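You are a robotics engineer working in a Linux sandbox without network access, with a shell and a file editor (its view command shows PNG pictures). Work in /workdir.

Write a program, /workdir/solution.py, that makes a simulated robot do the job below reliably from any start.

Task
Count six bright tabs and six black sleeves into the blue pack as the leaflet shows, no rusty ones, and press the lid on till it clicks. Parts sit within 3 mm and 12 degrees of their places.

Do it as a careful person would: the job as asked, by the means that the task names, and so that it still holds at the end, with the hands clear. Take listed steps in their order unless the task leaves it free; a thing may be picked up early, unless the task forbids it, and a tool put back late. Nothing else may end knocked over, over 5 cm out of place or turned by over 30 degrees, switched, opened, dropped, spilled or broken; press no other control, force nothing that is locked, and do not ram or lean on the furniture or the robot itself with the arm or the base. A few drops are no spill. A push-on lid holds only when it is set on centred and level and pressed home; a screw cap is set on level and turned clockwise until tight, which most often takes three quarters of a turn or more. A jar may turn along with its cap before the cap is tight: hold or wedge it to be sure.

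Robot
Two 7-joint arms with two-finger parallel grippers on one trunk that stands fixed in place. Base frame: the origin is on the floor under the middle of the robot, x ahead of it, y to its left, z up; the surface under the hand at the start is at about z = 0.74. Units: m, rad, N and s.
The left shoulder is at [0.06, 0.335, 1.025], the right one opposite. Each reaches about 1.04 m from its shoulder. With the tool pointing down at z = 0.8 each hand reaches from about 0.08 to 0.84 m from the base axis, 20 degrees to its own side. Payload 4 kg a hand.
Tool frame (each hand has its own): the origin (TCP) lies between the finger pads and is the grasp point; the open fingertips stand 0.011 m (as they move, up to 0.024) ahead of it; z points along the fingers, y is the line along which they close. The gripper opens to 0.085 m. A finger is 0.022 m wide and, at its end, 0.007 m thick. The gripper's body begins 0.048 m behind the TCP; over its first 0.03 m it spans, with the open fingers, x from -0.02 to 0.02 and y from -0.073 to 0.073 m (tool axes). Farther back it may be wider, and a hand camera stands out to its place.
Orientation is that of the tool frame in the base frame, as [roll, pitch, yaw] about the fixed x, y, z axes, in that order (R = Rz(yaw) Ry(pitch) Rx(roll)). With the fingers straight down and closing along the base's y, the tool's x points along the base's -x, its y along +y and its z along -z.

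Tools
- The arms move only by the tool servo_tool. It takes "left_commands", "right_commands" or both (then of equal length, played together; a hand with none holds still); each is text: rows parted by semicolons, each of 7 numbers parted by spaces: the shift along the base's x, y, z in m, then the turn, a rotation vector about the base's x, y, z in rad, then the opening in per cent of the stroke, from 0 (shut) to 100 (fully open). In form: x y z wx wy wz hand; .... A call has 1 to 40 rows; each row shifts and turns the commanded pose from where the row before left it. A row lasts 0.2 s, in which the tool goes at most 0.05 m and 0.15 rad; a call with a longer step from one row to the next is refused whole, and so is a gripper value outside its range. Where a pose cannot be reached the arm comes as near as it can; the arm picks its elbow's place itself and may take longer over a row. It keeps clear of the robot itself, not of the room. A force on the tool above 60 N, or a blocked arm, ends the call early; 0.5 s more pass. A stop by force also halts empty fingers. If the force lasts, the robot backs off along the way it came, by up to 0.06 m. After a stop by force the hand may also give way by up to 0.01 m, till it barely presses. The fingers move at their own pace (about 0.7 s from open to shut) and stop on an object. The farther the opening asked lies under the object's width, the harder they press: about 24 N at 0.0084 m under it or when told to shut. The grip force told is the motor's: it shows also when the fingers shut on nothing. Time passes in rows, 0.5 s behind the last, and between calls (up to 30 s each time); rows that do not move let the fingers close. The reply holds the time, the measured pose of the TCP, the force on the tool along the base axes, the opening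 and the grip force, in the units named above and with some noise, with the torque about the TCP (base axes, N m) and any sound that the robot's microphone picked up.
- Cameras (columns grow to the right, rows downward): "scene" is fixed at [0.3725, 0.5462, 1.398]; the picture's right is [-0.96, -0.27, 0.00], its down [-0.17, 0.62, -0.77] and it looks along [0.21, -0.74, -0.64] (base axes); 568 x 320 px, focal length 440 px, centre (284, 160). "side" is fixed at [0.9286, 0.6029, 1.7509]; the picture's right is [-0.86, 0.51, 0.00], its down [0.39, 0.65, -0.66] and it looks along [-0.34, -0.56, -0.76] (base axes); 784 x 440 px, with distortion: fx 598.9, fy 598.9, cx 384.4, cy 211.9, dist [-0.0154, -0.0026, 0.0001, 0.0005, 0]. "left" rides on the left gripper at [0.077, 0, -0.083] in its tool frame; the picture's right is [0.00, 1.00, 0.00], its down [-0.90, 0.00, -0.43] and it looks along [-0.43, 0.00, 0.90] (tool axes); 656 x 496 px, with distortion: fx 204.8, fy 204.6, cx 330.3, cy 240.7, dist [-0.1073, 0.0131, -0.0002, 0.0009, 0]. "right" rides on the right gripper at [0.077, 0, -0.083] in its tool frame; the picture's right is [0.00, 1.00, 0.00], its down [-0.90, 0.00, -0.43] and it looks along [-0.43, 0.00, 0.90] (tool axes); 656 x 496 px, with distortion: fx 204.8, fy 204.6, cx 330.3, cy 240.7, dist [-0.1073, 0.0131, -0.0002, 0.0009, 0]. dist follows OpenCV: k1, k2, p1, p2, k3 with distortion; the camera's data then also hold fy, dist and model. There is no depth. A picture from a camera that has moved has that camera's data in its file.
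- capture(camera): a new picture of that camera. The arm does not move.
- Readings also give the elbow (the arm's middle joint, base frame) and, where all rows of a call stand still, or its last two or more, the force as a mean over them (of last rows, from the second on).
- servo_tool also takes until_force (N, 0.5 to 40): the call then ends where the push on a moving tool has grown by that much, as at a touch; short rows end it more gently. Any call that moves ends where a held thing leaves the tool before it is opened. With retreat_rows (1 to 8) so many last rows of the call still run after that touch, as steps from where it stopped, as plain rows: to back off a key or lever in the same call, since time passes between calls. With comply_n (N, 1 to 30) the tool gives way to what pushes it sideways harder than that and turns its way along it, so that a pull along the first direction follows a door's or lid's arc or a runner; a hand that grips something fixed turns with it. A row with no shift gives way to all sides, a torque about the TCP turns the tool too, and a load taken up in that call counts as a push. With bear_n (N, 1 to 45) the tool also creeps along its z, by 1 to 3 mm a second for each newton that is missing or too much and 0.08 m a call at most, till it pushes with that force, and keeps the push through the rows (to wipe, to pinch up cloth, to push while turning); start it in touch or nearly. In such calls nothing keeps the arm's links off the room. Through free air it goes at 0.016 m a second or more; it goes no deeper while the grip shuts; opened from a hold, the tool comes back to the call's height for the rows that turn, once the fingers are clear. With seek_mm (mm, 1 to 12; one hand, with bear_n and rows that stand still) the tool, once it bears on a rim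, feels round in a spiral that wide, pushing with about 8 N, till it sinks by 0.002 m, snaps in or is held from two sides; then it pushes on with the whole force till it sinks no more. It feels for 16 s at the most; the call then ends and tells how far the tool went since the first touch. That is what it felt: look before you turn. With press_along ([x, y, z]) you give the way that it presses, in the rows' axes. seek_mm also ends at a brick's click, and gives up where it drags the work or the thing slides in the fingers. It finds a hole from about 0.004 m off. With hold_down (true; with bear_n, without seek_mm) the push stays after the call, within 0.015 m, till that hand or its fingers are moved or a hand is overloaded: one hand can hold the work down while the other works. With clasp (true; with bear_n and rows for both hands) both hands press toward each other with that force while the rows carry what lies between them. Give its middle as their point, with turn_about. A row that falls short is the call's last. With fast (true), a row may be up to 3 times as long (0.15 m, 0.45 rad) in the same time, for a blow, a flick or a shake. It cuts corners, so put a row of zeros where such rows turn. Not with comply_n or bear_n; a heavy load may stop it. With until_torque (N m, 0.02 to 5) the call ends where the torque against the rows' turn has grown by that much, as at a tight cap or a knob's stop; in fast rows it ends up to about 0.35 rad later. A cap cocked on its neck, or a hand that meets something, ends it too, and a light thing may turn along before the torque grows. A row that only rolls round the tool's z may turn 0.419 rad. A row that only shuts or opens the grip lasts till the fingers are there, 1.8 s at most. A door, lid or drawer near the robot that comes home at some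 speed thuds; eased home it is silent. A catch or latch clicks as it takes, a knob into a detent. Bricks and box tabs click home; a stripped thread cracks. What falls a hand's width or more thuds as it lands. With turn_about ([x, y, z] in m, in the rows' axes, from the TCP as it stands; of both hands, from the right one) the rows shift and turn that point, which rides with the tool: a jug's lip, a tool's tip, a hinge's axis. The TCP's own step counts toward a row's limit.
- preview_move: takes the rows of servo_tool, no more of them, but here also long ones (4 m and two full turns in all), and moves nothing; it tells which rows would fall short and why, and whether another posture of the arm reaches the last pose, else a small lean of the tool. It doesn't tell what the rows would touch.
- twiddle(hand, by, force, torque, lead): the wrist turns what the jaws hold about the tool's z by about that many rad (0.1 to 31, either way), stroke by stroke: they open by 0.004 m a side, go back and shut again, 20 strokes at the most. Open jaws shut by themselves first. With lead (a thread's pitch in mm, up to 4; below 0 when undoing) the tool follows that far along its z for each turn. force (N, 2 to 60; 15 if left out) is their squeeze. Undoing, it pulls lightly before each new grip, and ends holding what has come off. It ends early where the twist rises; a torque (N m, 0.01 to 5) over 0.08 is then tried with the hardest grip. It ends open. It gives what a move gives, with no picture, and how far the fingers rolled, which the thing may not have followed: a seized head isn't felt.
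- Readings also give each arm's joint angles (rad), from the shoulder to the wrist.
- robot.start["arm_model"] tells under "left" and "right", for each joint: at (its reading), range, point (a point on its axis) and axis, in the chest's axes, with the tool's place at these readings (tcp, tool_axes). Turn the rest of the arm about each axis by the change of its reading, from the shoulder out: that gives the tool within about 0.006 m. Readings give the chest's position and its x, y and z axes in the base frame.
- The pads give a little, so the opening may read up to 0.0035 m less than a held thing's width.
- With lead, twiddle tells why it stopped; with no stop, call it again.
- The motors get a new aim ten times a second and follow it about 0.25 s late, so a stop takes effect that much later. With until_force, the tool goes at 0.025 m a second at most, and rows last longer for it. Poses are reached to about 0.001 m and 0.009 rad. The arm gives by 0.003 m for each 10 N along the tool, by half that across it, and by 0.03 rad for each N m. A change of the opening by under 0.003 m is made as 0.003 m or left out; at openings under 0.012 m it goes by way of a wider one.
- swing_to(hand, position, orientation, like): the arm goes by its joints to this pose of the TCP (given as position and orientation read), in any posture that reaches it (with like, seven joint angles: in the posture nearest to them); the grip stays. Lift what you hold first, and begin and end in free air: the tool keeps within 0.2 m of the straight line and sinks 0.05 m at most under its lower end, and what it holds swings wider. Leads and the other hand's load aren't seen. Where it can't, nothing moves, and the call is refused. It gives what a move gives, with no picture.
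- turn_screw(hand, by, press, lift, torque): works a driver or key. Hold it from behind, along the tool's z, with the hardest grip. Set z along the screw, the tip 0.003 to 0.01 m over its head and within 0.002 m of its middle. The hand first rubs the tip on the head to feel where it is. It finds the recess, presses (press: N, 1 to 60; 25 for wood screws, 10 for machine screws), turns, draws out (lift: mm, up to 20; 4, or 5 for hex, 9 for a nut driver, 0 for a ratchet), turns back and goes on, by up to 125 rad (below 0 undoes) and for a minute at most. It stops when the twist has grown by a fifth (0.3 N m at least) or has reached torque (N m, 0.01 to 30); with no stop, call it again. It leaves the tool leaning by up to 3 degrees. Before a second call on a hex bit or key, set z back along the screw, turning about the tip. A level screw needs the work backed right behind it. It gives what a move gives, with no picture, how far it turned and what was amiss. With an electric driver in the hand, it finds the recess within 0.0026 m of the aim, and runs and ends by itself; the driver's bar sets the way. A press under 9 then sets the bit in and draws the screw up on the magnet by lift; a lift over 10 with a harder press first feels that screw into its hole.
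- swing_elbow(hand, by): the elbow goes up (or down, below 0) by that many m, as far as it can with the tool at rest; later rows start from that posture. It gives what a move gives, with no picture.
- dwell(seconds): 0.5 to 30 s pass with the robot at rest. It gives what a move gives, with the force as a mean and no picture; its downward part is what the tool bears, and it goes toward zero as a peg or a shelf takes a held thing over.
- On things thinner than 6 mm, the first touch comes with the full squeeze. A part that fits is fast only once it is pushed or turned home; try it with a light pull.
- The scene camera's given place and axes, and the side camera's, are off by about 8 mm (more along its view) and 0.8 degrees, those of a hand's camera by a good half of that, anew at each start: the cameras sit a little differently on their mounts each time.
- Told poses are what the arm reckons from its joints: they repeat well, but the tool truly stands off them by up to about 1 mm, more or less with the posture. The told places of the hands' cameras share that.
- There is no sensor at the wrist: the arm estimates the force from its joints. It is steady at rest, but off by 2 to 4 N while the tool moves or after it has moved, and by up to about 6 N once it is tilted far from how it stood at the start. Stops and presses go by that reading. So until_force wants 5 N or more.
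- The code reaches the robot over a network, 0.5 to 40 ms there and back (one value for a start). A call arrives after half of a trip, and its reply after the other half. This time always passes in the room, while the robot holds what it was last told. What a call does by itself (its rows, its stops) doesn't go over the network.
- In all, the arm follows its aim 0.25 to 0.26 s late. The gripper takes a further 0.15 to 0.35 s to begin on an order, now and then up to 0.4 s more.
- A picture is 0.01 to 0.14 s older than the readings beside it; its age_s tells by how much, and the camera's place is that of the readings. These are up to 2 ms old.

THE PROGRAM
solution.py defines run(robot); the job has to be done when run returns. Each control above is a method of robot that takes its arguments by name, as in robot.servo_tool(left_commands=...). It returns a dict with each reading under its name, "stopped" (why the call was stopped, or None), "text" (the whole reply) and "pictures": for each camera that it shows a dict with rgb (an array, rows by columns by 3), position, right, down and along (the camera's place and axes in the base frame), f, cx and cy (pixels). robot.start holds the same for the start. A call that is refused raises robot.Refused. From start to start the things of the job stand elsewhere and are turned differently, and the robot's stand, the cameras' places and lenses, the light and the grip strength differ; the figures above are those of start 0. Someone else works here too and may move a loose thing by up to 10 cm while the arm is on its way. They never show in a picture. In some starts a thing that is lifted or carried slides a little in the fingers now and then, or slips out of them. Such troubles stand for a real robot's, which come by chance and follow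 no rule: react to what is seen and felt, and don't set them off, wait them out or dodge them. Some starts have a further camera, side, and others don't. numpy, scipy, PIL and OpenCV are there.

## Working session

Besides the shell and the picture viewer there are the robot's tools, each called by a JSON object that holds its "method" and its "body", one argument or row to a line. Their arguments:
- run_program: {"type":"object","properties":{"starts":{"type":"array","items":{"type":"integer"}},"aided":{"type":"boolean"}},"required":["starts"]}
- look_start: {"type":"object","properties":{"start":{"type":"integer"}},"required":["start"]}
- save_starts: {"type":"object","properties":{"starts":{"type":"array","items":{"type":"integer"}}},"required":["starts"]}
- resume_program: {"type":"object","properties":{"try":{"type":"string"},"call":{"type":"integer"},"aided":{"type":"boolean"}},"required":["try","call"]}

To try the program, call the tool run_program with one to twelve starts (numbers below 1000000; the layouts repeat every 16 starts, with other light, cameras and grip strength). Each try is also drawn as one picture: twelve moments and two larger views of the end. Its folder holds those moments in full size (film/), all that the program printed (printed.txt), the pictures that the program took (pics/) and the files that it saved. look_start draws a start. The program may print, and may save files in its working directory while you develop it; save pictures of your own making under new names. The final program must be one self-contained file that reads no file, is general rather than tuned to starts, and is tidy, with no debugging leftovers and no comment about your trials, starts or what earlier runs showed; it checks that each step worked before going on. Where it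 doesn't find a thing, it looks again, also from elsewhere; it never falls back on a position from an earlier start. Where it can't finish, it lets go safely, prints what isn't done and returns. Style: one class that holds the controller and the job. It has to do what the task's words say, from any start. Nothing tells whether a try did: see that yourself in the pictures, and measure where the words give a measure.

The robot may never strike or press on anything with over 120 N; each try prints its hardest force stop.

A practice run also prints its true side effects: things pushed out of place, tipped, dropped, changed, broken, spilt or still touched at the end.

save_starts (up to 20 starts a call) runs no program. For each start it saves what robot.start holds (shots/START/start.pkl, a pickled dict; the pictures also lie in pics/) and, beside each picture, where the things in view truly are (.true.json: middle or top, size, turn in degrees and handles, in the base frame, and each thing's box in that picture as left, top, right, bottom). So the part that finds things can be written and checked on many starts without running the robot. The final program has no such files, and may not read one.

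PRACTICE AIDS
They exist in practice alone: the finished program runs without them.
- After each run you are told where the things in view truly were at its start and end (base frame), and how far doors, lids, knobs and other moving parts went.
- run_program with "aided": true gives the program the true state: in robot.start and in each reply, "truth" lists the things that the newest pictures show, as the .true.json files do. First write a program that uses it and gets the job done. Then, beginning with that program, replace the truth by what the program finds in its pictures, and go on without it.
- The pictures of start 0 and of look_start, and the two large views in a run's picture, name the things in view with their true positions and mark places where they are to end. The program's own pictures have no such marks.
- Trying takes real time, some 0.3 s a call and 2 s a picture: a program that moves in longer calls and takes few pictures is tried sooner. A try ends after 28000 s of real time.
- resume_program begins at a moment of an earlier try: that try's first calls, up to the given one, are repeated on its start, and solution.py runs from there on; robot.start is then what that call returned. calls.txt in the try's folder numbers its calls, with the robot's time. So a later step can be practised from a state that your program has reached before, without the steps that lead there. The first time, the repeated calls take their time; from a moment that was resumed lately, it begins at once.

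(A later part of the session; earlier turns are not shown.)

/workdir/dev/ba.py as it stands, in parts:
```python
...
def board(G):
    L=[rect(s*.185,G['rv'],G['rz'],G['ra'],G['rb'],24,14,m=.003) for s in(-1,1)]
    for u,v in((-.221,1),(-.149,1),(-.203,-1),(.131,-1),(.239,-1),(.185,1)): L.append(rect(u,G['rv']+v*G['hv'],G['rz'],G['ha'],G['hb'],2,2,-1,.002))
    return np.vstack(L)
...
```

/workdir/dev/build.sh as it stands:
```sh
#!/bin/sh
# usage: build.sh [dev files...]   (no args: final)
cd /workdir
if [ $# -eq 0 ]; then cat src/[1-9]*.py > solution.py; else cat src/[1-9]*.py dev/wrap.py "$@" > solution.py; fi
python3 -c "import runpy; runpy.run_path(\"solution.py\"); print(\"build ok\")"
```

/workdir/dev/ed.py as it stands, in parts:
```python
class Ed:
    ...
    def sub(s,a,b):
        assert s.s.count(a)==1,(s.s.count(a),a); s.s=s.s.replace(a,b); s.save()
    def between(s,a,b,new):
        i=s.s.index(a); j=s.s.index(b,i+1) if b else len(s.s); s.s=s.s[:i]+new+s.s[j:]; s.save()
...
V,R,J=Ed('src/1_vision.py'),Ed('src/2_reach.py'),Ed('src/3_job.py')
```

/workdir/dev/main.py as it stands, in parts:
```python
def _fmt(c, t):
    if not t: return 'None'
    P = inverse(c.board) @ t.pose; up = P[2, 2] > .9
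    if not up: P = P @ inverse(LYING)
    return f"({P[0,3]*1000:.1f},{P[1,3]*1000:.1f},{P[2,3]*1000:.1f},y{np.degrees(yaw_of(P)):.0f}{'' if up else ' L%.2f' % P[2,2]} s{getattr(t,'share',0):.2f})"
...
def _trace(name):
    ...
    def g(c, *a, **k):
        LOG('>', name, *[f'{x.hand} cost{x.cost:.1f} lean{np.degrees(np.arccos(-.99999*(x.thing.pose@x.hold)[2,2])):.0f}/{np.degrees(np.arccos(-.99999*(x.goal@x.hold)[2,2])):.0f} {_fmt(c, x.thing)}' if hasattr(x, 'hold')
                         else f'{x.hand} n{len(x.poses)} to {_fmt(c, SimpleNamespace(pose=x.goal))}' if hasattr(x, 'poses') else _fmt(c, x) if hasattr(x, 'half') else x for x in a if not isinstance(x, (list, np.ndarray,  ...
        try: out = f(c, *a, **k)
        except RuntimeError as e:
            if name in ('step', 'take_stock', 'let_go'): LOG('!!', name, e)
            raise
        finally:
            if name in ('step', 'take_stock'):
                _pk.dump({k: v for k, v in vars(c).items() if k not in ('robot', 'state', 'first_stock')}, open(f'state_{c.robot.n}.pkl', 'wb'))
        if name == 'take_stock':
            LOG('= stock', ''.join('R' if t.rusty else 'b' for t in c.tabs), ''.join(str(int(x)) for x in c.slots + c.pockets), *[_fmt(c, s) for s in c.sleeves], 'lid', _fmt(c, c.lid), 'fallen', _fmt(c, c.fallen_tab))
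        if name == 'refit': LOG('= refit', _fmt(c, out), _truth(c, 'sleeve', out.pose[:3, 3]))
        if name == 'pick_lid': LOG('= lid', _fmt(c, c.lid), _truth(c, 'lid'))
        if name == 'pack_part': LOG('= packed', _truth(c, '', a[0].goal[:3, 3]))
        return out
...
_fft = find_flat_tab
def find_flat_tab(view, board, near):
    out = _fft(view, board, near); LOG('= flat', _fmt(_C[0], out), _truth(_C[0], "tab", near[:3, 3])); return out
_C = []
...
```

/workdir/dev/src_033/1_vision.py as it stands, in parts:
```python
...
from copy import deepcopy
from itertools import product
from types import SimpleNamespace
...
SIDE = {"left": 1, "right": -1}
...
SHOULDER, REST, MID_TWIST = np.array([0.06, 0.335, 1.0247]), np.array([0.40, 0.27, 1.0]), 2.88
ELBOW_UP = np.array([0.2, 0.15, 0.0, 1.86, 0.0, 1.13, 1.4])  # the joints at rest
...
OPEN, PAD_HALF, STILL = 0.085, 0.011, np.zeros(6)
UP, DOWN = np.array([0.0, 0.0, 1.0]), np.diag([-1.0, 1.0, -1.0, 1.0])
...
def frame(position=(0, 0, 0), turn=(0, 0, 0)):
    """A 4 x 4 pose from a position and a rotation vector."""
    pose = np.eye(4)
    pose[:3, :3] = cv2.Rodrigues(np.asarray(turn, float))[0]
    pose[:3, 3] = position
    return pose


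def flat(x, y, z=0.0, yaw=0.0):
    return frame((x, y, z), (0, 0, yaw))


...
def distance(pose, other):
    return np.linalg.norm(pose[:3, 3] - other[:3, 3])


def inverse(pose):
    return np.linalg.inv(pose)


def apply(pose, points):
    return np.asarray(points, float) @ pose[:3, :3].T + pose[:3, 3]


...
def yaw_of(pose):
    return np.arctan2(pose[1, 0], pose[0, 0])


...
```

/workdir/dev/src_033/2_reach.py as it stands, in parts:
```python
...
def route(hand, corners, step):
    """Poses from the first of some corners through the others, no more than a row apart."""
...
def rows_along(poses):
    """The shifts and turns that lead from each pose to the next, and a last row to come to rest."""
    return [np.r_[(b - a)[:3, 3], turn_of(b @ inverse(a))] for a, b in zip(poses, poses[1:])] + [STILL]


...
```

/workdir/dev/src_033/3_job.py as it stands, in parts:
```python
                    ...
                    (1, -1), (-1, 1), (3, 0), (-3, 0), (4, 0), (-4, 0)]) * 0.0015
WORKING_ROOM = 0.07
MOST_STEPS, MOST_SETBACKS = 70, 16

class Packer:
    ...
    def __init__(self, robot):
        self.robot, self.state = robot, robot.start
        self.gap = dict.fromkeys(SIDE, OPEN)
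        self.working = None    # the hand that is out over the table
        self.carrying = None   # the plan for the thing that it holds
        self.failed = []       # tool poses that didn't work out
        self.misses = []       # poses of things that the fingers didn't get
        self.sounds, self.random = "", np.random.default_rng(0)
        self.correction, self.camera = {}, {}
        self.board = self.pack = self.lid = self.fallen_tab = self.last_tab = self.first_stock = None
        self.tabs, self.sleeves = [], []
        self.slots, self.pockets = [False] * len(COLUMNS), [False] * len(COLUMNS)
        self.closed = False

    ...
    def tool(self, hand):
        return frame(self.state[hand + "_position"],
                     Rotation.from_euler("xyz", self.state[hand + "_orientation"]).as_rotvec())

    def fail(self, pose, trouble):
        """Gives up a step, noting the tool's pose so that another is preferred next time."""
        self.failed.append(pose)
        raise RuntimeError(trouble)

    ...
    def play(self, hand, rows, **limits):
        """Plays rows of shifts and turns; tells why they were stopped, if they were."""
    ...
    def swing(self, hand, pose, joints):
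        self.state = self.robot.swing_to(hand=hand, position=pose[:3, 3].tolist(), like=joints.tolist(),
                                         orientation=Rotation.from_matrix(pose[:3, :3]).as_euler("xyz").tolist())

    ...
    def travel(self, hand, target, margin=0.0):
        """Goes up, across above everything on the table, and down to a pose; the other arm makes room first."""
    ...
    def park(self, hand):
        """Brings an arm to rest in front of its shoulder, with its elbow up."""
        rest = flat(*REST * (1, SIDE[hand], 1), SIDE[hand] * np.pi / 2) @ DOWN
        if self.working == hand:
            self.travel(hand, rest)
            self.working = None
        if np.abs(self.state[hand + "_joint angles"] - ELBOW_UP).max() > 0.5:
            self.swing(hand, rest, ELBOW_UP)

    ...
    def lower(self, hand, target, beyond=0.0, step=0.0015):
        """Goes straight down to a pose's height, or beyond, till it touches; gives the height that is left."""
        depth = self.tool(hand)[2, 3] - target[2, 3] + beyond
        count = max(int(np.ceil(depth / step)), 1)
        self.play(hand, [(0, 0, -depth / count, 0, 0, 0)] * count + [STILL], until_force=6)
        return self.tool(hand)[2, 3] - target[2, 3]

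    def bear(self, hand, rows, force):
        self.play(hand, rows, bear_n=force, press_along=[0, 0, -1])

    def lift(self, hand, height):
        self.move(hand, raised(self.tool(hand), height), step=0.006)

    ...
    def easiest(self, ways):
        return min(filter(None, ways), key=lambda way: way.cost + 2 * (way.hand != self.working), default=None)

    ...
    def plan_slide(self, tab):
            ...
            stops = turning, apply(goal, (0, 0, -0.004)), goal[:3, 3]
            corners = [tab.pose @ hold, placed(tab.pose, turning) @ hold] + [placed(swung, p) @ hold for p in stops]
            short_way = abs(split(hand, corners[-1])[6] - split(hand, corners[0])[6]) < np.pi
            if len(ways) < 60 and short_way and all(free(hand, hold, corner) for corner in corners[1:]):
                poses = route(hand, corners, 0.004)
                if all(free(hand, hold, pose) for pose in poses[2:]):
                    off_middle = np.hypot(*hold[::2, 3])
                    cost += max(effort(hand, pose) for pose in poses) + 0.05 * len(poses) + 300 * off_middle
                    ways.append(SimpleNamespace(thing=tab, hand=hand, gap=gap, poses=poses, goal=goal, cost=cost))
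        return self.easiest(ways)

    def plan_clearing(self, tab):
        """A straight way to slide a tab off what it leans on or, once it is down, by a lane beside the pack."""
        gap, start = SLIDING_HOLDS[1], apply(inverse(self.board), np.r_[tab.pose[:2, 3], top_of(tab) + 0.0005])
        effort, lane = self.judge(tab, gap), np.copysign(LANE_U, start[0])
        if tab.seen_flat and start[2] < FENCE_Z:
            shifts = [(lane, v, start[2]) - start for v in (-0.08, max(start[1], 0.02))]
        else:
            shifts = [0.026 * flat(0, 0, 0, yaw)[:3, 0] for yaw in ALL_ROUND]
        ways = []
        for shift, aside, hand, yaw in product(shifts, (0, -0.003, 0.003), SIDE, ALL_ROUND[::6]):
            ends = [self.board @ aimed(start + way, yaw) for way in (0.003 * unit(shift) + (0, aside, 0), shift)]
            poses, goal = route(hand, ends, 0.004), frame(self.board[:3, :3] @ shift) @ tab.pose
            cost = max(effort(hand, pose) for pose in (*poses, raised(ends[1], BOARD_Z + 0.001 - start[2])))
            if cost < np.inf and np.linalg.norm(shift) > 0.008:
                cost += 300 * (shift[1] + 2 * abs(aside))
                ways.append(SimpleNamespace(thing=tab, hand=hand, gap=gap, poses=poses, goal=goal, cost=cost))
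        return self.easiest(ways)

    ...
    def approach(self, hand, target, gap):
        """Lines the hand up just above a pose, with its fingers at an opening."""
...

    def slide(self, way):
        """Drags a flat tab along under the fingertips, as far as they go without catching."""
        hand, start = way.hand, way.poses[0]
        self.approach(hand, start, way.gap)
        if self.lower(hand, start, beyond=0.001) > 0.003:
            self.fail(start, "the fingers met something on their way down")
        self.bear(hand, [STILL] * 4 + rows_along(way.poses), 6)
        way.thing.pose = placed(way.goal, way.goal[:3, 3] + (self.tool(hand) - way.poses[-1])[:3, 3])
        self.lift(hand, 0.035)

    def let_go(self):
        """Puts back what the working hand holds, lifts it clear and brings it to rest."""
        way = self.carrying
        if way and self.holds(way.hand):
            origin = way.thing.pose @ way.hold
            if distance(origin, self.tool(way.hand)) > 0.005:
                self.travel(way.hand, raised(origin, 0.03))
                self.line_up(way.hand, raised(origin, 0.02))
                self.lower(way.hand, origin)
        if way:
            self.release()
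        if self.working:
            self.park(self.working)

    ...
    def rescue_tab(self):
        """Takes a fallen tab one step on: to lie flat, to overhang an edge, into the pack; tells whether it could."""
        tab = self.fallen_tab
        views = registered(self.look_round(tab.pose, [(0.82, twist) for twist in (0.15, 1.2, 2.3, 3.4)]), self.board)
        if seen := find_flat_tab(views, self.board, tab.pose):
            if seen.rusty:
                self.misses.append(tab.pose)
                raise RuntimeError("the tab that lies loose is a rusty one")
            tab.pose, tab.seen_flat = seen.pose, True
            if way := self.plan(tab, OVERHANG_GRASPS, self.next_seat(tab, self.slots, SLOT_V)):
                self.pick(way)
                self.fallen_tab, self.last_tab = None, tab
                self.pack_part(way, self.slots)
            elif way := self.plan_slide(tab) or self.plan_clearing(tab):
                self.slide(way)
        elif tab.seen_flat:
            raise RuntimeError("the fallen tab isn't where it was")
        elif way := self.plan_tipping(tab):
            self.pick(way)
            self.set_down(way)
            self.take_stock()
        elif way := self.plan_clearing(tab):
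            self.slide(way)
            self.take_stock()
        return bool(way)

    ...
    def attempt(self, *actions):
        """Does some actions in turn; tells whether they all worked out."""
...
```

{"method": "resume_program", "body": {
  "try": "034_start79",
  "call": 378,
  "aided": true
}}

```text
start 79: the program ran to its end; ended at 974 s after 149 calls; force stops 0; side effects: none; picture: runs/038_start79/film.png
truly, at the start (base frame, m): bright steel tab middle [0.582, 0.148, 0.764], turned -90.0 degrees; black plastic sleeve middle [0.656, 0.191, 0.75], turned 158.0 degrees; black plastic sleeve middle [0.541, 0.003, 0.759], turned -5.0 degrees; black plastic sleeve middle [0.676, -0.081, 0.759], turned 92.0 degrees; black plastic sleeve middle [0.581, -0.373, 0.744], turned -155.0 degrees; black plastic sleeve middle [0.481, -0.135, 0.75], turned 153.0 degrees; black plastic sleeve middle [0.74, 0.012, 0.75], turned -20.0 degrees; clear pack lid middle [0.705, -0.21, 0.765], turned -113.0 degrees; blue pack middle [0.585, -0.091, 0.755], turned -90.0 degrees; counting work board middle [0.615, -0.091, 0.75], turned -90.0 degrees
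truly, at the end (base frame, m): bright steel tab middle [0.582, 0.148, 0.764], turned -90.0 degrees; black plastic sleeve middle [0.656, 0.191, 0.75], turned 158.0 degrees; bright steel tab middle [0.581, 0.04, 0.764], turned -91.0 degrees; black plastic sleeve middle [0.541, 0.003, 0.759], turned -5.0 degrees; bright steel tab middle [0.632, 0.094, 0.764], turned -90.0 degrees; black plastic sleeve middle [0.676, -0.081, 0.759], turned 92.0 degrees; black plastic sleeve middle [0.581, -0.373, 0.744], turned -155.0 degrees; bright steel tab middle [0.523, -0.133, 0.749], turned 44.0 degrees; bright steel tab middle [0.578, -0.294, 0.764], turned -90.0 degrees; black plastic sleeve middle [0.481, -0.135, 0.75], turned 153.0 degrees; black plastic sleeve middle [0.74, 0.012, 0.75], turned -20.0 degrees; bright steel tab middle [0.628, -0.312, 0.764], turned -90.0 degrees; clear pack lid middle [0.705, -0.21, 0.765], turned -113.0 degrees; blue pack middle [0.585, -0.09, 0.755], turned -91.0 degrees; counting work board middle [0.615, -0.091, 0.75], turned -90.0 degrees; rusty reject tab middle [0.582, 0.076, 0.764], turned -90.0 degrees
3.0, 1.6] dt 3.3 moved 0.65 (68.3,-83.5,y25) -> (28.3,-90.0,y25) got (42.3,-88.7,y25)
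0 0 0 0.02 left -1.0 5.0 e [ 0.5  0.3 -1.3] F [-0.3, -3.6, 4.3] dt 1.7 moved 0.48 (42.3,-88.7,y25) -> (2.3,-90.0,y25) got (23.3,-89.8,y26)
0 0 0.001 0.004 left -0.9 3.2 e [ 0.2  0.3 -0.5] F [-1.2, -0.3, -0.8] dt 3.3 moved 0.02 (23.3,-89.8,y26) -> (63.3,-90.0,y26) got (24.3,-89.8,y26)
0 0 0.001 0.02 left -1.0 3.9 e [ 0.3  0.2 -0.9] F [0.5, 0.6, 3.3] dt 1.7 moved 0.42 (24.3,-89.8,y26) -> (64.3,-90.0,y26) got (41.3,-88.7,y26)
0 0 0 0.045 left -0.9 4.4 e [ 0.1  0.1 -1.1] F [-1.0, -2.1, -0.7] dt 1.3 moved 0.00 (41.3,-88.7,y26) -> (1.3,-90.0,y26) got (41.3,-88.7,y26)
0 4 0 0.02 left -1.0 4.2 e [ 1.   0.6 -1.4] F [0.1, -1.7, 3.3] dt 1.7 moved 0.48 (41.3,-88.7,y26) -> (1.3,-90.0,y26) got (22.3,-89.8,y27)
0 0 -0.001 0.02 left -1.1 2.1 e [-0.2  0.9 -1.4] F [-0.1, 1.0, 4.2] dt 1.8 moved 0.42 (22.3,-89.8,y27) -> (62.3,-90.0,y27) got (39.3,-89.7,y29)
1 0 0 0.004 left -0.8 0.4 e [-0.3  1.9 -0.4] F [-0.8, -0.4, -0.2] dt 3.3 moved 0.05 (39.3,-89.7,y29) -> (79.3,-90.0,y29) got (41.3,-89.7,y29)
1 0 0 0.02 left -0.7 1.0 e [-0.7 -0.8 -0.7] F [-1.5, -2.2, 0.5] dt 1.7 moved 0.02 (41.3,-89.7,y29) -> (1.3,-90.0,y29) got (40.3,-89.7,y29)
1 0 0.001 0.004 left -0.9 1.8 e [-0.5 -1.3 -0.4] F [-2.0, -1.7, -0.6] dt 3.3 moved 0.00 (40.3,-89.7,y29) -> (0.3,-90.0,y29) got (40.3,-89.7,y29)
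1 0 0.001 0.02 left -0.9 3.3 e [ 0.2 -0.  -1.7] F [-0.8, -2.3, -1.0] dt 1.7 moved 0.10 (40.3,-89.7,y29) -> (0.3,-90.0,y29) got (36.3,-89.7,y29)
1 0 0 0.045 left -0.7 0.8 e [ 0.2  0.5 -0.9] F [-0.8, -1.3, 0.1] dt 1.4 moved 0.02 (36.3,-89.7,y29) -> (76.3,-90.0,y29) got (37.3,-89.7,y29)
1 4 0 0.02 left -0.9 0.9 e [-0.3  0.4 -1.3] F [0.6, 1.6, 3.9] dt 1.7 moved 0.42 (37.3,-89.7,y29) -> (77.3,-90.0,y29) got (54.3,-89.6,y28)
1 0 -0.001 0.02 left -0.6 0.1 e [ 0.1  0.1 -1.8] F [-1.9, -1.8, 0.4] dt 1.7 moved 0.30 (54.3,-89.6,y28) -> (14.3,-90.0,y28) got (42.3,-89.7,y27)
0 0 0 0.02 left -0.7 1.0 e [-0.3 -0.1 -0.5] F [-3.0, -0.8, 0.8] dt 2.7 moved 0.00 (42.3,-89.7,y27) -> (42.3,-89.7,y87) got (41.3,-89.7,y36)
0 0 0.001 0.02 left -1.1 1.9 e [-0.1 -0.5 -0.3] F [-1.7, 0.4, 1.6] dt 2.7 moved 0.00 (41.3,-89.7,y36) -> (41.3,-89.7,y-24) got (41.3,-89.7,y36)
1 0 0 0.02 left -0.8 6.4 e [ 0.6  0.6 -0.9] F [-1.9, -0.7, 4.2] dt 2.7 moved 0.00 (41.3,-89.7,y36) -> (41.3,-89.7,y-84) got (42.3,-90.7,y44)
1 0 0.001 0.02 left -0.7 2.4 e [ 0.1 -0.1  0.1] F [-1.1, -0.9, 0.9] dt 2.7 moved 0.00 (42.3,-90.7,y44) -> (42.3,-90.7,y-16) got (42.3,-90.7,y44)
```

```bash
cd /workdir && cat > dev/t70.py <<'EOF'
import sys, re, glob, numpy as np
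for run in sorted(sum((glob.glob(f'runs/{n}_*') for n in sys.argv[1:]), [])):
    L = [l for l in open(run + '/log.txt') if '= flat' in l or '> slide' in l or '= dropped' in l] if glob.glob(run + '/log.txt') else []
    num = r'\((-?[\d.]+),(-?[\d.]+),(-?[\d.]+),y(-?\d+)'
    for a, b, c in zip(L, L[1:], L[2:]):
        if '> slide' in b and '= flat' in a and '= flat' in c:
            A, B, C = (re.search(num, x) for x in (a, b, c))
            if not A: continue
            A, B = (np.array(x.groups(), float) for x in (A, B)); w = (B - A)[:2]
            n = re.search(r' n(\d+)', b).group(1)
            if not C: print(run[5:], 'n', n, A, '->', B[[0, 1, 3]], 'lost'); continue
            C = np.array(C.groups(), float)
            print(run[5:], 'n', n, A, '->', B[[0, 1, 3]], 'got', C[[0, 1, 3]], 'd %.0f r %.2f' % (np.hypot(*w), (C - A)[:2] @ w / (w @ w)), 'None' if 'None' in c else '')
EOF
ls runs/034_start77 | head -20; cat dev/show2.sh; python3 dev/t70.py 034 029 028 027 | cut -c1-150
```

```text
calls.txt
film
film.png
log.txt
pics
printed.txt
rec.pkl
solution.py
state_104.pkl
state_146.pkl
state_203.pkl
state_219.pkl
state_227.pkl
state_267.pkl
state_286.pkl
state_294.pkl
state_332.pkl
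state_347.pkl
state_355.pkl
state_392.pkl
#!/bin/sh
# recovery-only log
grep -n -v '^  #' runs/$1/log.txt | sed -n '/!!/,$p' | grep -v ':> \(step\|pack_part\|park\|tour\|refit\|look_for\|let_go\|take_stock\|insert\|set_down\|rescue\|look_down\)' | grep -v '= refit\|= dropped' | sed 's/\(= stock [bR]* [01]*\).*fallen/\1/; s/ L1.00//g; s/ s0.00//; s/\.[0-9],/,/g' | awk '/= left/{printf " [%s]", $3; next} /> slide/{sub(/^[0-9]*:/,""); printf " %s", $0; next} {printf "\n%s", substr($0,1,130)}END{print ""}' | grep -v 'pick.*lean\([0-9]*\)/\1 .*,76[34],y\|= packed' | awk '{k=$0; sub(/^[0-9]*:/,"",k); gsub(/ s[0-9.]*/,"",k); if(!(k in seen)||k~/dropped|slipped/)print; seen[k]=1}'
034_start77 n 7 [ 85.1 -11.8 755.    0. ] -> [100.  -33.8  93. ] got [ 93.6 -22.4  90. ] d 27 r 0.51 
034_start77 n 50 [ 93.6 -22.4 749.2  90. ] -> [  55.6 -107.5  -90. ] lost
034_start77 n 53 [ 93.6 -22.7 749.2  90. ] -> [  55.6 -107.5  -90. ] lost
034_start77 n 49 [ 93.6 -22.4 749.2  90. ] -> [  55.6 -107.5  -90. ] lost
034_start77 n 53 [ 93.3 -22.8 749.2  90. ] -> [  55.6 -107.5  -90. ] lost
034_start77 n 46 [ 93.3 -22.5 749.2  90. ] -> [ 107.2 -107.5  -90. ] lost
034_start77 n 50 [ 93.7 -22.5 749.2  90. ] -> [  55.6 -107.5  -90. ] lost
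034_start77 n 50 [ 93.6 -22.8 749.2  90. ] -> [  55.6 -107.5  -90. ] lost
034_start78 n 34 [-188.7  -46.3  760.1  -90. ] -> [-252.6  -38.5  180. ] got [-233.7  -43.9 -154. ] d 64 r 0.70 
034_start78 n 16 [-233.7  -43.9  760.1 -154. ] -> [-252.6  -27.1  180. ] got [-243.3  -35.9 -170. ] d 25 r 0.49 
034_start78 n 8 [-243.3  -35.9  760.1 -170. ] -> [-252.6  -30.9  180. ] got [-249.5  -31.3 -178. ] d 11 r 0.72 
034_start79 n 16 [100.6 -20.6 749.2 162. ] -> [101. -80. 162.] lost
034_start79 n 55 [100.8 -46.6 749.2 170. ] -> [   4.  -107.5  -90. ] lost
034_start79 n 51 [100.8 -46.7 749.2 170. ] -> [   4.  -107.5  -90. ] lost
034_start79 n 44 [  91.1  -54.9  749.2 -174. ] -> [   7.9 -107.5  -90. ] lost
034_start79 n 47 [ 91.4 -64.1 749.2 174. ] -> [   7.9 -107.5  -90. ] lost
034_start79 n 34 [  70.2  -85.1  749.2 -154. ] -> [   4.  -107.5  -90. ] lost
034_start79 n 19 [  23.   -90.8  749.2 -138. ] -> [   0.  -107.5  -90. ] got [  6.4 -99.9 152. ] d 28 r 0.66 None
034_start79 n 10 [   8.3 -101.1  749.2 -114. ] -> [   4.  -107.5  -90. ] got [   5.2 -102.6 -106. ] d 8 r 0.39 
034_start79 n 8 [   5.2 -102.6  749.2 -106. ] -> [   0.  -107.5  -90. ] got [   3.5 -104.7  -98. ] d 7 r 0.37 
034_start79 n 8 [   3.5 -104.7  749.2  -98. ] -> [   4.  -107.5  -90. ] got [   2.7 -108.4 -102. ] d 3 r 1.23 
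034_start79 n 10 [   2.7 -108.4  749.2 -102. ] -> [   4.  -107.5  -90. ] got [   6.3 -104.8  -94. ] d 2 r 3.17 
034_start79 n 7 [   6.3 -104.8  749.2  -94. ] -> [   4.  -107.5  -90. ] got [   3.5 -105.1  -94. ] d 4 r 0.58 
034_start79 n 6 [   3.5 -105.1  749.2  -94. ] -> [   0.  -107.5  -90. ] got [   3.3 -106.4  -86. ] d 4 r 0.21 
034_start79 n 5 [   3.3 -106.4  749.2  -86. ] -> [   4.  -107.5  -90. ] got [   2.8 -106.6  -90. ] d 1 r -0.08 
034_start80 n 8 [ 94.   -6.7 749.2   6. ] -> [101.  20.   6.] got [96.1  5.2  6. ] d 28 r 0.44 
034_start80 n 5 [ 96.1   5.2 749.2   6. ] -> [101.  20.   6.] got [98.   9.7 10. ] d 16 r 0.31 
034_start80 n 23 [ 98.    9.7 749.2  10. ] -> [101. -80.  10.] got [104.2 -64.4   2. ] d 90 r 0.83 
034_start80 n 54 [104.2 -64.4 749.2   2. ] -> [ -19.9 -107.5  -90. ] got [ -4.8 -95.9 254. ] d 131 r 0.86 None
034_start81 n 32 [-96.  -84.7 749.2  90. ] -> [-103.2 -107.5  -90. ] got [ -96.8 -102.2   34. ] d 24 r 0.71 
034_start81 n 36 [ -96.8 -102.2  749.2   34. ] -> [ -99.3 -107.5  -90. ] got [-101.7 -101.7  -14. ] d 6 r 0.28 
034_start81 n 19 [-101.7 -101.7  749.2  -14. ] -> [ -99.3 -107.5  -90. ] got [-103.2 -102.6  -30. ] d 6 r 0.04 
034_start81 n 15 [-103.2 -102.6  749.2  -30. ] -> [-103.2 -107.5  -90. ] got [-102.4 -107.3  -70. ] d 5 r 0.96 
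034_start81 n 8 [-102.4 -107.3  749.2  -70. ] -> [-103.2 -107.5  -90. ] got [-102.4 -106.8  -90. ] d 1 r -0.15 
034_start82 n 30 [ 47.2 -89.5 749.2  94. ] -> [  43.7 -107.5  -90. ] got [ 46.4 -93.6 142. ] d 18 r 0.23 
034_start82 n 29 [ 46.4 -93.6 749.2 142. ] -> [  47.6 -107.5  -90. ] got [  48.3 -100.1 -170. ] d 14 r 0.48 
034_start82 n 19 [  48.3 -100.1  749.2 -170. ] -> [  47.6 -107.5  -90. ] got [  47.8 -102.8 -126. ] d 7 r 0.37 
034_start82 n 20 [  47.8 -102.8  749.2 -126. ] -> [  47.6 -107.5  -90. ] got [  54.4 -109.3 -122. ] d 5 r 1.32 
034_start82 n 14 [  54.4 -109.3  749.2 -122. ] -> [  59.6 -107.5  -90. ] got [  59.4 -107.6 -106. ] d 6 r 0.96 
034_start82 n 9 [  59.4 -107.6  749.2 -106. ] -> [  55.6 -107.5  -90. ] got [  57.1 -106.3  -98. ] d 4 r 0.61 
034_start82 n 18 [  57.1 -106.3  749.2  -98. ] -> [  59.6 -107.5  -90. ] got [  58.3 -106.1  -94. ] d 3 r 0.36 
034_start82 n 6 [  58.3 -106.1  749.2  -94. ] -> [  59.6 -107.5  -90. ] got [  59.  -105.8  -94. ] d 2 r 0.13 
034_start82 n 8 [  59.  -105.8  749.2  -94. ] -> [  59.6 -107.5  -90. ] got [  58.6 -106.   -94. ] d 2 r 0.03 
034_start82 n 10 [  58.6 -106.   749.2  -94. ] -> [  59.6 -107.5  -90. ] got [  59.5 -105.1  -90. ] d 2 r -0.14 
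034_start83 n 25 [141.5 -12.9 760.1  90. ] -> [117.4 -11.9 180. ] got [121.3 -11.4 166. ] d 24 r 0.84 
034_start83 n 7 [121.3 -11.4 760.1 166. ] -> [117.4 -11.9 180. ] got [ 120.7  -10.8 -178. ] d 4 r 0.13 
034_start83 n 27 [-86.3 -80.6 749.2  -6. ] -> [ -99.3 -107.5  -90. ] got [ -98.3 -104.7  -70. ] d 30 r 0.90 
034_start83 n 9 [ -98.3 -104.7  749.2  -70. ] -> [ -99.3 -107.5  -90. ] got [ -98.2 -107.1  -90. ] d 3 r 0.75 
034_start84 n 15 [-101.3  -22.5  749.2  142. ] -> [-101.  -80.  142.] lost
034_start84 n 15 [-101.2  -22.8  749.2  142. ] -> [-101.  -80.  142.] lost
034_start84 n 15 [-101.2  -22.9  749.2  142. ] -> [-101.  -80.  142.] got [-101.4  -22.5  142. ] d 57 r -0.01 
034_start84 n 15 [-101.4  -22.5  749.2  142. ] -> [-101.  -80.  142.] got [-99.8 -73.  142. ] d 58 r 0.88 
034_start84 n 41 [-99.8 -73.  749.2 142. ] -> [-115.1 -107.5  -90. ] got [-115.2 -106.1 -114. ] d 38 r 0.97 
034_start84 n 23 [-115.2 -106.1  749.2 -114. ] -> [-103.2 -107.5  -90. ] got [-100.3 -106.4  -94. ] d 12 r 1.23 
034_start84 n 19 [-100.3 -106.4  749.2  -94. ] -> [ -99.3 -107.5  -90. ] got [ -98.  -105.5  -94. ] d 1 r 0.59 
034_start84 n 13 [ -98.  -105.5  749.2  -94. ] -> [ -99.3 -107.5  -90. ] got [ -98.8 -106.6  -90. ] d 2 r 0.57 
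034_start84 n 48 [180.7  21.4 760.1  86. ] -> [117.4 -15.7 180. ] got [ 118.7  -17.9 -166. ] d 73 r 1.00 
034_start84 n 12 [ 118.7  -17.9  760.1 -166. ] -> [117.4 -23.3 180. ] got [119.7 -21.4 174. ] d 6 r 0.57 
034_start84 n 6 [119.7 -21.4 760.1 174. ] -> [117.4 -23.3 180. ] got [ 119.2  -21.2 -178. ] d 3 r 0.09 
```

```bash
cd /workdir && for r in 034_start77 034_start84; do n=$(grep -n '> slide' runs/$r/log.txt | sed -n 2p | cut -d: -f1); sed -n "$n,$((n+14))p" runs/$r/log.txt | cut -c1-210; echo; done; n=$(grep -n '> slide' runs/034_start84/log.txt | sed -n 4p | cut -d: -f1); sed -n "$n,$((n+12))p" runs/034_start84/log.txt | cut -c1-210; cat dev/wrap.py
```

```text
> slide right n50 to (55.6,-107.5,749.2,y-90 L1.00 s0.00)
  #213 servo r t=302.7 [0.6559, -0.1012, 0.8051] F [-0.2, 1.5, -0.9] gap 0.0056 0.0   
  #214 servo r t=303.8 [0.6564, -0.1013, 0.7952] F [-0.1, 1.2, -1.6] gap 0.0056 0.1   
  #215 servo r t=307.5 [0.6558, -0.1017, 0.7753] F [-0.9, 1.1, 1.6] gap 0.0056 0.1 {'until_force': 6}  
= left 0.3
  #216 servo r t=316.0 [0.5987, -0.1025, 0.7736] F [-1.2, -1.6, 6.8] gap 0.0045 0.1 {'bear_n': 6, 'press_along': [0, 0, -1]}  
  #217 servo r t=319.3 [0.5678, -0.066, 0.7735] F [4.1, -1.2, 4.7] gap 0.0056 1.1 {'bear_n': 6, 'press_along': [0, 0, -1]}  
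  #218 servo r t=321.2 [0.5635, -0.0657, 0.8041] F [-0.9, 0.6, -0.4] gap 0.0056 0.0   
  #219 servo r t=322.3 [0.5676, -0.0658, 0.8078] F [0.4, 0.5, -0.1] gap 0.0056 0.1   
> step
> rescue_tab
> tour right
  #220 servo r t=327.6 [0.5702, -0.07, 0.8202] F [0.6, -0.1, -0.7] gap 0.0851 0.0   
  #221 capture right 
  #222 servo r t=330.4 [0.5694, -0.0703, 0.8206] F [-0.2, 0.3, -0.4] gap 0.0851 0.0   

> slide right n15 to (-101.0,-80.0,749.2,y142 L1.00 s0.00)
  #289 servo r t=417.4 [0.6789, -0.0174, 0.8046] F [0.0, 1.8, 0.2] gap 0.0053 0.1   
  #290 servo r t=418.3 [0.679, -0.0175, 0.7956] F [-0.4, 1.1, 0.2] gap 0.0053 0.2   
  #291 servo r t=422.1 [0.679, -0.0171, 0.778] F [-2.1, -0.1, 4.8] gap 0.0053 0.0 {'until_force': 6}  
= left 3.0
  #292 servo r t=426.4 [0.6286, -0.0115, 0.7732] F [3.6, 1.5, 6.3] gap 0.0053 0.0 {'bear_n': 6, 'press_along': [0, 0, -1]}  
  #293 servo r t=428.3 [0.6262, -0.0112, 0.8036] F [-0.5, 1.6, 0.9] gap 0.0053 0.0   
  #294 servo r t=429.2 [0.6285, -0.012, 0.8086] F [-0.6, 1.7, 1.1] gap 0.0053 0.1   
> step
> rescue_tab
> tour right
  #295 servo r t=434.8 [0.6283, -0.0117, 0.8196] F [0.1, 1.6, 1.4] gap 0.0853 0.1   
  #296 capture right 
  #297 servo r t=437.6 [0.6279, -0.0113, 0.82] F [-1.4, 1.7, 0.9] gap 0.0853 0.2   
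  #298 capture right 

> slide right n15 to (-101.0,-80.0,749.2,y142 L1.00 s0.00)
  #404 servo r t=591.5 [0.6791, -0.0177, 0.8045] F [-0.6, 1.7, -0.8] gap 0.004 0.1   
  #405 servo r t=592.4 [0.679, -0.0171, 0.7957] F [-0.3, 1.5, 0.4] gap 0.004 0.0   
  #406 servo r t=596.1 [0.6793, -0.0164, 0.7741] F [-1.1, 1.3, 1.2] gap 0.0017 0.1 {'until_force': 6}  
= left -0.9
  #407 servo r t=600.4 [0.6275, -0.0117, 0.7737] F [1.4, 0.2, 6.0] gap 0.0013 0.0 {'bear_n': 6, 'press_along': [0, 0, -1]}  
  #408 servo r t=602.3 [0.6244, -0.0113, 0.8034] F [-0.6, 0.3, 0.3] gap 0.004 0.1   
  #409 servo r t=603.5 [0.6275, -0.0117, 0.8086] F [-0.2, 0.3, -0.1] gap 0.004 0.0   
> step
> rescue_tab
> tour right
  #410 servo r t=606.8 [0.6277, -0.0115, 0.8202] F [-0.2, 1.8, -0.5] gap 0.0853 0.1   
  #411 capture right 


import pickle as _pk, time as _time
np.set_printoptions(precision=2, suppress=True, linewidth=220)
def LOG(*a):
    print(*a, file=open('log.txt', 'a'))
class Rec:
    def __init__(s, r):
        s.r, s.start, s.Refused, s.n, s.truth = r, r.start, r.Refused, 0, r.start.get('truth')
        s.f = open('rec.pkl', 'wb'); s.save('start', {}, r.start)
    def save(s, name, kw, o):
        o = dict(o)
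        if o.get('pictures'):
            o['pictures'] = {c: {**p, 'rgb': cv2.imencode('.png', p['rgb'], [cv2.IMWRITE_PNG_COMPRESSION, 1])[1]} for c, p in o['pictures'].items()}
        _pk.dump((name, kw, o), s.f); s.f.flush()
    def __getattr__(s, name):
        def call(**kw):
            s.n += 1
            try: o = getattr(s.r, name)(**kw)
            except s.Refused as e:
                LOG(f'  #{s.n} {name} REFUSED', e); s.save(name, kw, {'refused': str(e)}); raise
            s.save(name, kw, o)
            if 'leant' in o['text']: print('LEANT', s.n, [l for l in o['text'].split('\n') if 'leant' in l])
            if o.get('truth'): s.truth = o['truth']
            h = kw.get('hand') or kw.get('camera') or ('left' if 'left_commands' in kw else 'right')
            if 'time_s' in o:
                extra = {k: v for k, v in o.items() if not k.startswith(('left', 'right', 'chest', 'stopped')) and k not in ('stopped', 'text', 'time_s', 'pictures', 'truth')}
                LOG(f'  #{s.n} {name[:5]} {h[0]} t={o["time_s"]}', o[h + '_position'], 'F', o.get(h + '_mean force', o[h + '_force']), 'gap', o[h + '_finger_gap'], o[h + '_grasp_force'],
                    {k: v for k, v in kw.items() if 'comm' not in k and name == 'servo_tool'} or '', (o['stopped'] or '').replace('the force on the tool changed by as much as was asked','FORCE').split('; the commanded')[0], extra or '')
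            else: LOG(f'  #{s.n} {name} {h}', o['text'][:200] if name != 'capture' else '')
            return o
        return call
```

```bash
cd /workdir && n=$(grep -n 'fell short' runs/034_start78/log.txt | sed -n 1p | cut -d: -f1); sed -n "$((n-12)),$((n+14))p" runs/034_start78/log.txt | cut -c1-200; grep -n "def find_flat_tab" -A42 src/1_vision.py
```

```text
  #158 servo l t=287.2 [0.5734, -0.0485, 0.8045] F [0.3, -4.0, 2.8] gap 0.0108 28.6   
  #159 servo l t=290.7 [0.5731, -0.049, 0.7867] F [-1.0, -1.3, 7.2] gap 0.0104 28.6 {'until_force': 6}  
= left 0.1
  #160 servo l t=292.6 [0.573, -0.0491, 0.7867] F [-0.22, -0.97, 2.56] gap 0.0155 0.1   
  #161 servo l t=294.6 [0.5734, -0.0479, 0.8185] F [0.7, -1.1, 0.8] gap 0.0155 0.1   
  #162 servo l t=295.5 [0.573, -0.0492, 0.8214] F [0.2, -2.1, 1.8] gap 0.0155 0.0   
> tour left
  #163 servo l t=297.4 [0.5735, -0.0497, 0.8311] F [0.3, -2.1, 0.5] gap 0.0853 0.0   
  #164 servo l t=300.1 [0.5739, -0.0504, 0.8307] F [0.5, -1.2, 0.1] gap 0.0853 0.0   
  #165 servo l t=301.0 [0.5747, -0.0491, 0.8305] F [-0.2, -2.0, 0.4] gap 0.0853 0.1   
  #166 servo l t=302.0 [0.5742, -0.0487, 0.8308] F [1.9, -1.6, -0.2] gap 0.0853 0.0   
  #167 servo l t=302.7 [0.5743, -0.0489, 0.8305] F [1.9, -1.7, -0.2] gap 0.0853 0.1   
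!! step the left arm fell short
> let_go
> park left
  #168 servo l t=303.6 [0.5644, -0.0315, 0.8405] F [1.4, -0.7, -0.5] gap 0.0853 0.1   
  #169 servo l t=304.4 [0.5585, -0.0173, 0.8477] F [0.6, -1.1, -0.3] gap 0.0853 0.1   
  #170 servo l t=305.1 [0.5524, -0.0052, 0.8541] F [1.0, -1.0, 1.3] gap 0.0853 0.1   
!! let_go the left arm fell short
> let_go
> park left
  #171 servo l t=305.8 [0.5468, 0.0077, 0.8604] F [0.1, -1.4, 0.3] gap 0.0853 0.0   
  #172 servo l t=306.6 [0.5412, 0.0196, 0.8664] F [0.7, -1.7, -1.3] gap 0.0853 0.1   
  #173 servo l t=307.3 [0.5346, 0.0299, 0.8717] F [-0.1, -1.3, 1.8] gap 0.0853 0.1   
!! let_go the left arm fell short
> let_go
> park left
642:def find_flat_tab(views, board, guess):
643-    """The tab that lies flat near a pose, marked as rusty or not, its z toward the window; None if there is none."""
644-    step, place, tabs = 0.0005, apply(inverse(board), guess[:3, 3]), []
645-    for floor in np.unique(floor_height(place + 0.012 * CORNERS)):
646-        plan = grid((-0.036, 0.036), (-0.036, 0.036), step) + (*place[:2], floor + TAB_HALF[1])
647-        points, level = apply(board, plan), (floor_height(plan) == floor) & within(plan, place[:2], (0.022, 0.022))
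648-        images = [fine_detail(np.log(sample(view.colour, project(view, points)) + np.float32(25)), 0.01)
649-                  for view in views]
650-        for yaw in np.radians(np.arange(2, 360, 4)):
651-            score = level * sum(np.linalg.norm(cv2.filter2D(image, -1, stencil), axis=-1)
652-                                for stencil in tab_stencils(yaw, step) for image in images) / len(images)
653-            peak = np.unravel_index(np.argmax(score), score.shape)
654-            tabs.append(SimpleNamespace(pose=flat(*points[peak], yaw + yaw_of(board)) @ LYING, share=score[peak]))
655-    tab = max(tabs, key=lambda found: found.share)
656-    foot = apply(tab.pose, 0.8 * TAB_FACE[TAB_FACE[:, 2] < 0])
657-    tab.rusty = np.median([sample(view.redness, project(view, foot)) for view in views]) > 0.2
658-    expected = abs(guess[2, 1]) > 0.98 and distance(tab.pose, guess) < 0.006
659-    return tab if tab.share > (0.24 if expected else 0.33) else None
660-
661-
662-def sight(view, pose, edges):
663-    """The pose of the board or the pack as one view shows it; None if it isn't near the given one."""
664-    p, share = fit([view], lambda p: apply(pose @ tilted(p), edges), np.zeros(6),
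665-                   [0.003, 0.003, 0.0004, 0.001, 0.001, 0.02], (5, 3, 2, 1.5), sharp=15)
666-    return pose @ flat(*p[:3], p[5]) if share > 0.4 else None
667-
668-
669-def registered(views, board):
670-    """The views, each shifted so that it shows the board at the same pose."""
671-    sightings = [(view, sight(view, board, BOARD_EDGES)) for view in views]
672-    return [view if seen is None else SimpleNamespace(**{**vars(view), "pose": board @ inverse(seen) @ view.pose})
673-            for view, seen in sightings]
```

```bash
cd /workdir && cat dev/ed.py && python3 - <<'EOF'
exec(open('/workdir/dev/ed.py').read())
J.sub('''        """Brings an arm to rest in front of its shoulder, with its elbow up."""
        rest = flat(*REST * (1, SIDE[hand], 1), SIDE[hand] * np.pi / 2) @ DOWN
        if self.working == hand:
            self.travel(hand, rest)
            self.working = None
''', '''        """Brings an arm to rest in front of its shoulder, with its elbow up; by its joints if rows don't do."""
        rest = flat(*REST * (1, SIDE[hand], 1), SIDE[hand] * np.pi / 2) @ DOWN
        if self.working == hand:
            if not self.attempt(lambda: self.travel(hand, rest)):
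                self.play(hand, [(0, 0, (REST[2] - self.tool(hand)[2, 3]) / 10, 0, 0, 0)] * 10)
                self.swing(hand, rest, ELBOW_UP)
            self.working = None
''')
J.between('    def slide(self, way):', '    def let_go(self):', '''    def slide(self, way):
        """Drags a tab one stroke along its way under the shut fingertips; it lags behind them."""
        hand, start, tab = way.hand, way.poses[0], way.thing
        stroke = list(takewhile(lambda pose: distance(pose, start) < STROKE, way.poses))
        self.approach(hand, start, 0)
        if self.lower(hand, start, beyond=0.001) > (0.001 if tab.seen_flat else 0.003):
            self.fail(start, "the fingers met something on their way down")
        self.bear(hand, [STILL] * 4 + rows_along(stroke), 4.5)
        end = self.tool(hand)
        self.lift(hand, 0.035)
        if np.linalg.norm((end - stroke[-1])[:2, 3]) > 0.006:
            self.fail(start, "the fingers caught on something")
        self.failed.append(start)
        tab.pose = frame(np.r_[0.6 * (end - start)[:2, 3], 0]) @ tab.pose

''')
J.sub('WORKING_ROOM = 0.07\nMOST_STEPS, MOST_SETBACKS = 70, 16', 'WORKING_ROOM, STROKE = 0.07, 0.034\nMOST_STEPS, MOST_SETBACKS = 120, 20')
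V.sub('from itertools import product', 'from itertools import product, takewhile')
EOF
grep -n "def slide" -A18 src/3_job.py
```

```text
class Ed:
    def __init__(s,p): s.p='/workdir/'+p; s.s=open(s.p).read()
    def sub(s,a,b):
        assert s.s.count(a)==1,(s.s.count(a),a); s.s=s.s.replace(a,b); s.save()
    def between(s,a,b,new):
        i=s.s.index(a); j=s.s.index(b,i+1) if b else len(s.s); s.s=s.s[:i]+new+s.s[j:]; s.save()
    def save(s): open(s.p,'w').write(s.s)
V,R,J=Ed('src/1_vision.py'),Ed('src/2_reach.py'),Ed('src/3_job.py')
582:    def slide(self, way):
583-        """Drags a tab one stroke along its way under the shut fingertips; it lags behind them."""
584-        hand, start, tab = way.hand, way.poses[0], way.thing
585-        stroke = list(takewhile(lambda pose: distance(pose, start) < STROKE, way.poses))
586-        self.approach(hand, start, 0)
587-        if self.lower(hand, start, beyond=0.001) > (0.001 if tab.seen_flat else 0.003):
588-            self.fail(start, "the fingers met something on their way down")
589-        self.bear(hand, [STILL] * 4 + rows_along(stroke), 4.5)
590-        end = self.tool(hand)
591-        self.lift(hand, 0.035)
592-        if np.linalg.norm((end - stroke[-1])[:2, 3]) > 0.006:
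593-            self.fail(start, "the fingers caught on something")
594-        self.failed.append(start)
595-        tab.pose = frame(np.r_[0.6 * (end - start)[:2, 3], 0]) @ tab.pose
596-
597-    def let_go(self):
598-        """Puts back what the working hand holds, lifts it clear and brings it to rest."""
599-        way = self.carrying
600-        if way and self.holds(way.hand):
```

```bash
cd /workdir && python3 - <<'EOF'
exec(open('/workdir/dev/ed.py').read())
J.between('    def slide(self, way):', '    def let_go(self):', '''    def slide(self, way):
        """Drags a tab one stroke along its way under the shut fingertips; it follows them only in part."""
        hand, start, tab = way.hand, way.poses[0], way.thing
        stroke = list(takewhile(lambda pose: distance(pose, start) < STROKE, way.poses))
        if distance(start, self.last_stroke) < 0.002 and np.abs(start - self.last_stroke).max() < 0.08:
            self.failed.append(start)
        self.last_stroke = start
        self.approach(hand, start, 0)
        if self.lower(hand, start, beyond=0.001) > (0.001 if tab.seen_flat else 0.003):
            self.fail(start, "the fingers met something on their way down")
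        self.bear(hand, [STILL] * 4 + rows_along(stroke), 4.5)
        gone = (self.tool(hand) - start)[:2, 3]
        self.lift(hand, 0.035)
        if np.linalg.norm((stroke[-1] - start)[:2, 3] - gone) > 0.006:
            self.fail(start, "the fingers caught on something")
        tab.pose = flat(*0.6 * gone) @ tab.pose

''')
J.sub('''        self.sounds, self.random = "", np.random.default_rng(0)
''', '''        self.sounds, self.last_stroke, self.random = "", np.eye(4), np.random.default_rng(0)
''')
J.sub('''                    ways.append(SimpleNamespace(thing=tab, hand=hand, gap=gap, poses=poses, goal=goal, cost=cost))
        return self.easiest(ways)

    def plan_clearing''', '''                    ways.append(SimpleNamespace(thing=tab, hand=hand, poses=poses, cost=cost))
        return self.easiest(ways)

    def plan_clearing''')
J.sub('''            poses, goal = route(hand, ends, 0.004), frame(self.board[:3, :3] @ shift) @ tab.pose
''', '''            poses = route(hand, ends, 0.004)
''')
J.sub('thing=tab, hand=hand, gap=gap, poses=poses, goal=goal, cost=cost', 'thing=tab, hand=hand, poses=poses, cost=cost')
J.sub('find_flat_tab(views, self.board, tab.pose):', 'find_flat_tab(views, self.board, tab.pose, 0.016 if tab.seen_flat else 0.006):')
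V.sub('''def find_flat_tab(views, board, guess):
    """The tab that lies flat near a pose, marked as rusty or not, its z toward the window; None if there is none."""
''', '''def find_flat_tab(views, board, guess, play):
    """The tab that lies flat near a pose, marked as rusty or not, its z toward the window; None if there is none.

    Within some play of a guess that lies flat, a fainter trace will do.
    """
''')
V.sub('distance(tab.pose, guess) < 0.006', 'distance(tab.pose, guess) < play')
M = Ed('dev/main.py')
M.sub("to {_fmt(c, SimpleNamespace(pose=x.goal))}'", "yaw{np.degrees(yaw_of(inverse(c.board) @ x.poses[0])):.0f} from {(apply(inverse(c.board), x.poses[0][:3, 3])[:2] * 1000).round()} to {(apply(inverse(c.board), x.poses[-1][:3, 3])[:2] * 1000).round()}'")
M.sub("def find_flat_tab(view, board, near):\n    out = _fft(view, board, near)", "def find_flat_tab(view, board, near, play):\n    out = _fft(view, board, near, play)")
EOF
cat dev/exp10.py; tail -5 dev/st.py | cut -c1-200; grep -n '= flat\|> slide\|!!' runs/034_start77/log.txt | head -8; ls runs/034_start77 | grep state | sort -t_ -k2 -n | head -12 | tr '\n' ' '
```

```text
def run(robot):
    c = resumed(robot); _C[:] = [c]; globals().update(MOST_SETBACKS=3); c.work()


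def resumed(robot):
    import base64, zlib
    c = Packer(Rec(robot)); vars(c).update(_pk.loads(zlib.decompress(base64.b64decode(b'eJzNV3lUFEca55gBgiggJDHyshpNiBiOKAYVj+Iwi2EMssFVdxXGnpme6WGannG6h0MRlVPYFoO2yxPjMwmGvFzACqIv4dEcatCnhEUBRUURRFfk
72:!! step dropped on purpose
136:!! step dropped on purpose
200:= flat None (85.1,-11.8,755,y0,t116)
201:> slide right n7 to (100.0,-33.8,752.5,y93 L0.94 s0.00)
271:= flat (93.6,-22.4,749.2,y90 L1.00 s0.34) (92.9,-22.8,749,y-3,t90)
272:> slide right n50 to (55.6,-107.5,749.2,y-90 L1.00 s0.00)
292:= flat None 
293:!! step the fallen tab isn't where it was
state_48.pkl state_55.pkl state_97.pkl state_104.pkl state_146.pkl state_203.pkl state_219.pkl state_227.pkl state_267.pkl state_286.pkl state_294.pkl state_332.pkl 
```

```bash
cd /workdir && cat > dev/cfg0.py <<'EOF'
DROPS, TRANSIT, UNTIL = {}, .6, 'tabs'
EOF
cat dev/embed.py | cut -c1-250; python3 dev/embed.py runs/034_start77 267 && sh dev/build.sh dev/main.py dev/drop.py dev/cfg0.py dev/st.py dev/exp10.py
```

```text
# usage: embed.py run_dir [state n] -> dev/st.py with resumed(robot)
import sys,glob,pickle,base64,zlib
fs=sorted(glob.glob(sys.argv[1]+'/state_*.pkl'),key=lambda f:int(f.split('_')[-1][:-4]))
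f=sys.argv[1]+'/state_%s.pkl'%sys.argv[2] if sys.argv[2:] else fs[-1]
open('dev/st.py','w').write('''

def resumed(robot):
    import base64, zlib
    c = Packer(Rec(robot)); vars(c).update(_pk.loads(zlib.decompress(base64.b64decode(%r)))); return c
'''%base64.b64encode(zlib.compress(open(f,'rb').read())))
print(f)
runs/034_start77/state_267.pkl
build ok
```

{"method": "resume_program", "body": {
  "try": "034_start77",
  "call": 267,
  "aided": true
}}

```text
start 77: the program crashed; ended at 429 s after 40 calls; force stops 0; side effects: none; picture: runs/039_start77/film.png
truly, at the start (base frame, m): black plastic sleeve middle [0.754, 0.088, 0.759], turned 129.0 degrees; black plastic sleeve middle [0.518, 0.024, 0.75], turned -90.0 degrees; black plastic sleeve middle [0.591, 0.09, 0.759], turned -39.0 degrees; black plastic sleeve middle [0.781, -0.238, 0.759], turned -12.0 degrees; black plastic sleeve middle [0.616, -0.206, 0.759], turned 94.0 degrees; black plastic sleeve middle [0.563, -0.173, 0.75], turned -64.0 degrees; clear pack lid middle [0.773, -0.097, 0.765], turned -105.0 degrees; blue pack middle [0.637, -0.005, 0.755], turned -84.0 degrees; counting work board middle [0.667, -0.001, 0.75], turned -84.0 degrees
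truly, at the end (base frame, m): bright steel tab middle [0.605, 0.232, 0.764], turned -84.0 degrees; black plastic sleeve middle [0.754, 0.088, 0.759], turned 129.0 degrees; bright steel tab middle [0.617, 0.125, 0.764], turned -84.0 degrees; black plastic sleeve middle [0.518, 0.024, 0.75], turned -90.0 degrees; bright steel tab middle [0.661, 0.184, 0.764], turned -84.0 degrees; black plastic sleeve middle [0.591, 0.09, 0.759], turned -39.0 degrees; black plastic sleeve middle [0.781, -0.238, 0.759], turned -12.0 degrees; bright steel tab middle [0.655, -0.096, 0.749], turned -86.0 degrees; bright steel tab middle [0.656, -0.207, 0.764], turned -84.0 degrees; black plastic sleeve middle [0.616, -0.206, 0.759], turned 94.0 degrees; black plastic sleeve middle [0.563, -0.173, 0.75], turned -64.0 degrees; bright steel tab middle [0.707, -0.219, 0.764], turned -84.0 degrees; clear pack lid middle [0.773, -0.097, 0.765], turned -105.0 degrees; rusty reject tab middle [0.699, -0.148, 0.764], turned -84.0 degrees; counting work board middle [0.667, -0.001, 0.75], turned -84.0 degrees; blue pack middle [0.637, -0.005, 0.755], turned -84.0 degrees
Traceback (most recent call last):
  File "solution.py", line 1736, in run
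    c = resumed(robot); _C[:] = [c]; globals().update(MOST_SETBACKS=3); c.work()
                                                                        ~~~~~~^^
  File "solution.py", line 1611, in work
    worked = self.attempt(self.step) if worked else self.attempt(self.let_go, self.take_stock)
                                                    ~~~~~~~~~~~~^^^^^^^^^^^^^^^^^^^^^^^^^^^^^^
  File "solution.py", line 1601, in attempt
    action()
    ~~~~~~^^
  File "solution.py", line 1673, in g
    try: out = f(c, *a, **k)
               ~^^^^^^^^^^^^
  File "solution.py", line 1073, in take_stock
    found = [self.lid, self.list_sleeves(views, sleeves), self.list_tabs(views)]
                                                          ~~~~~~~~~~~~~~^^^^^^^
  File "solution.py", line 1098, in list_tabs
    fallen = find_fallen_tabs(views, self.first_stock, self.board, self.loose_things(), seats)
  File "solution.py", line 585, in find_fallen_tabs
    gone = [old for old in first.things if all(distance(old.pose, thing.pose) > 0.004 for thing in things)]
                           ^^^^^^^^^^^^
AttributeError: 'NoneType' object has no attribute 'things'
```

```bash
cd /workdir && cat dev/cfg.py && sh dev/build.sh dev/main.py dev/drop.py dev/cfg.py
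```

```text
DROPS, TRANSIT, UNTIL = {'tab': 2}, .6, 'tabs'; MOST_SETBACKS = 8
build ok
```

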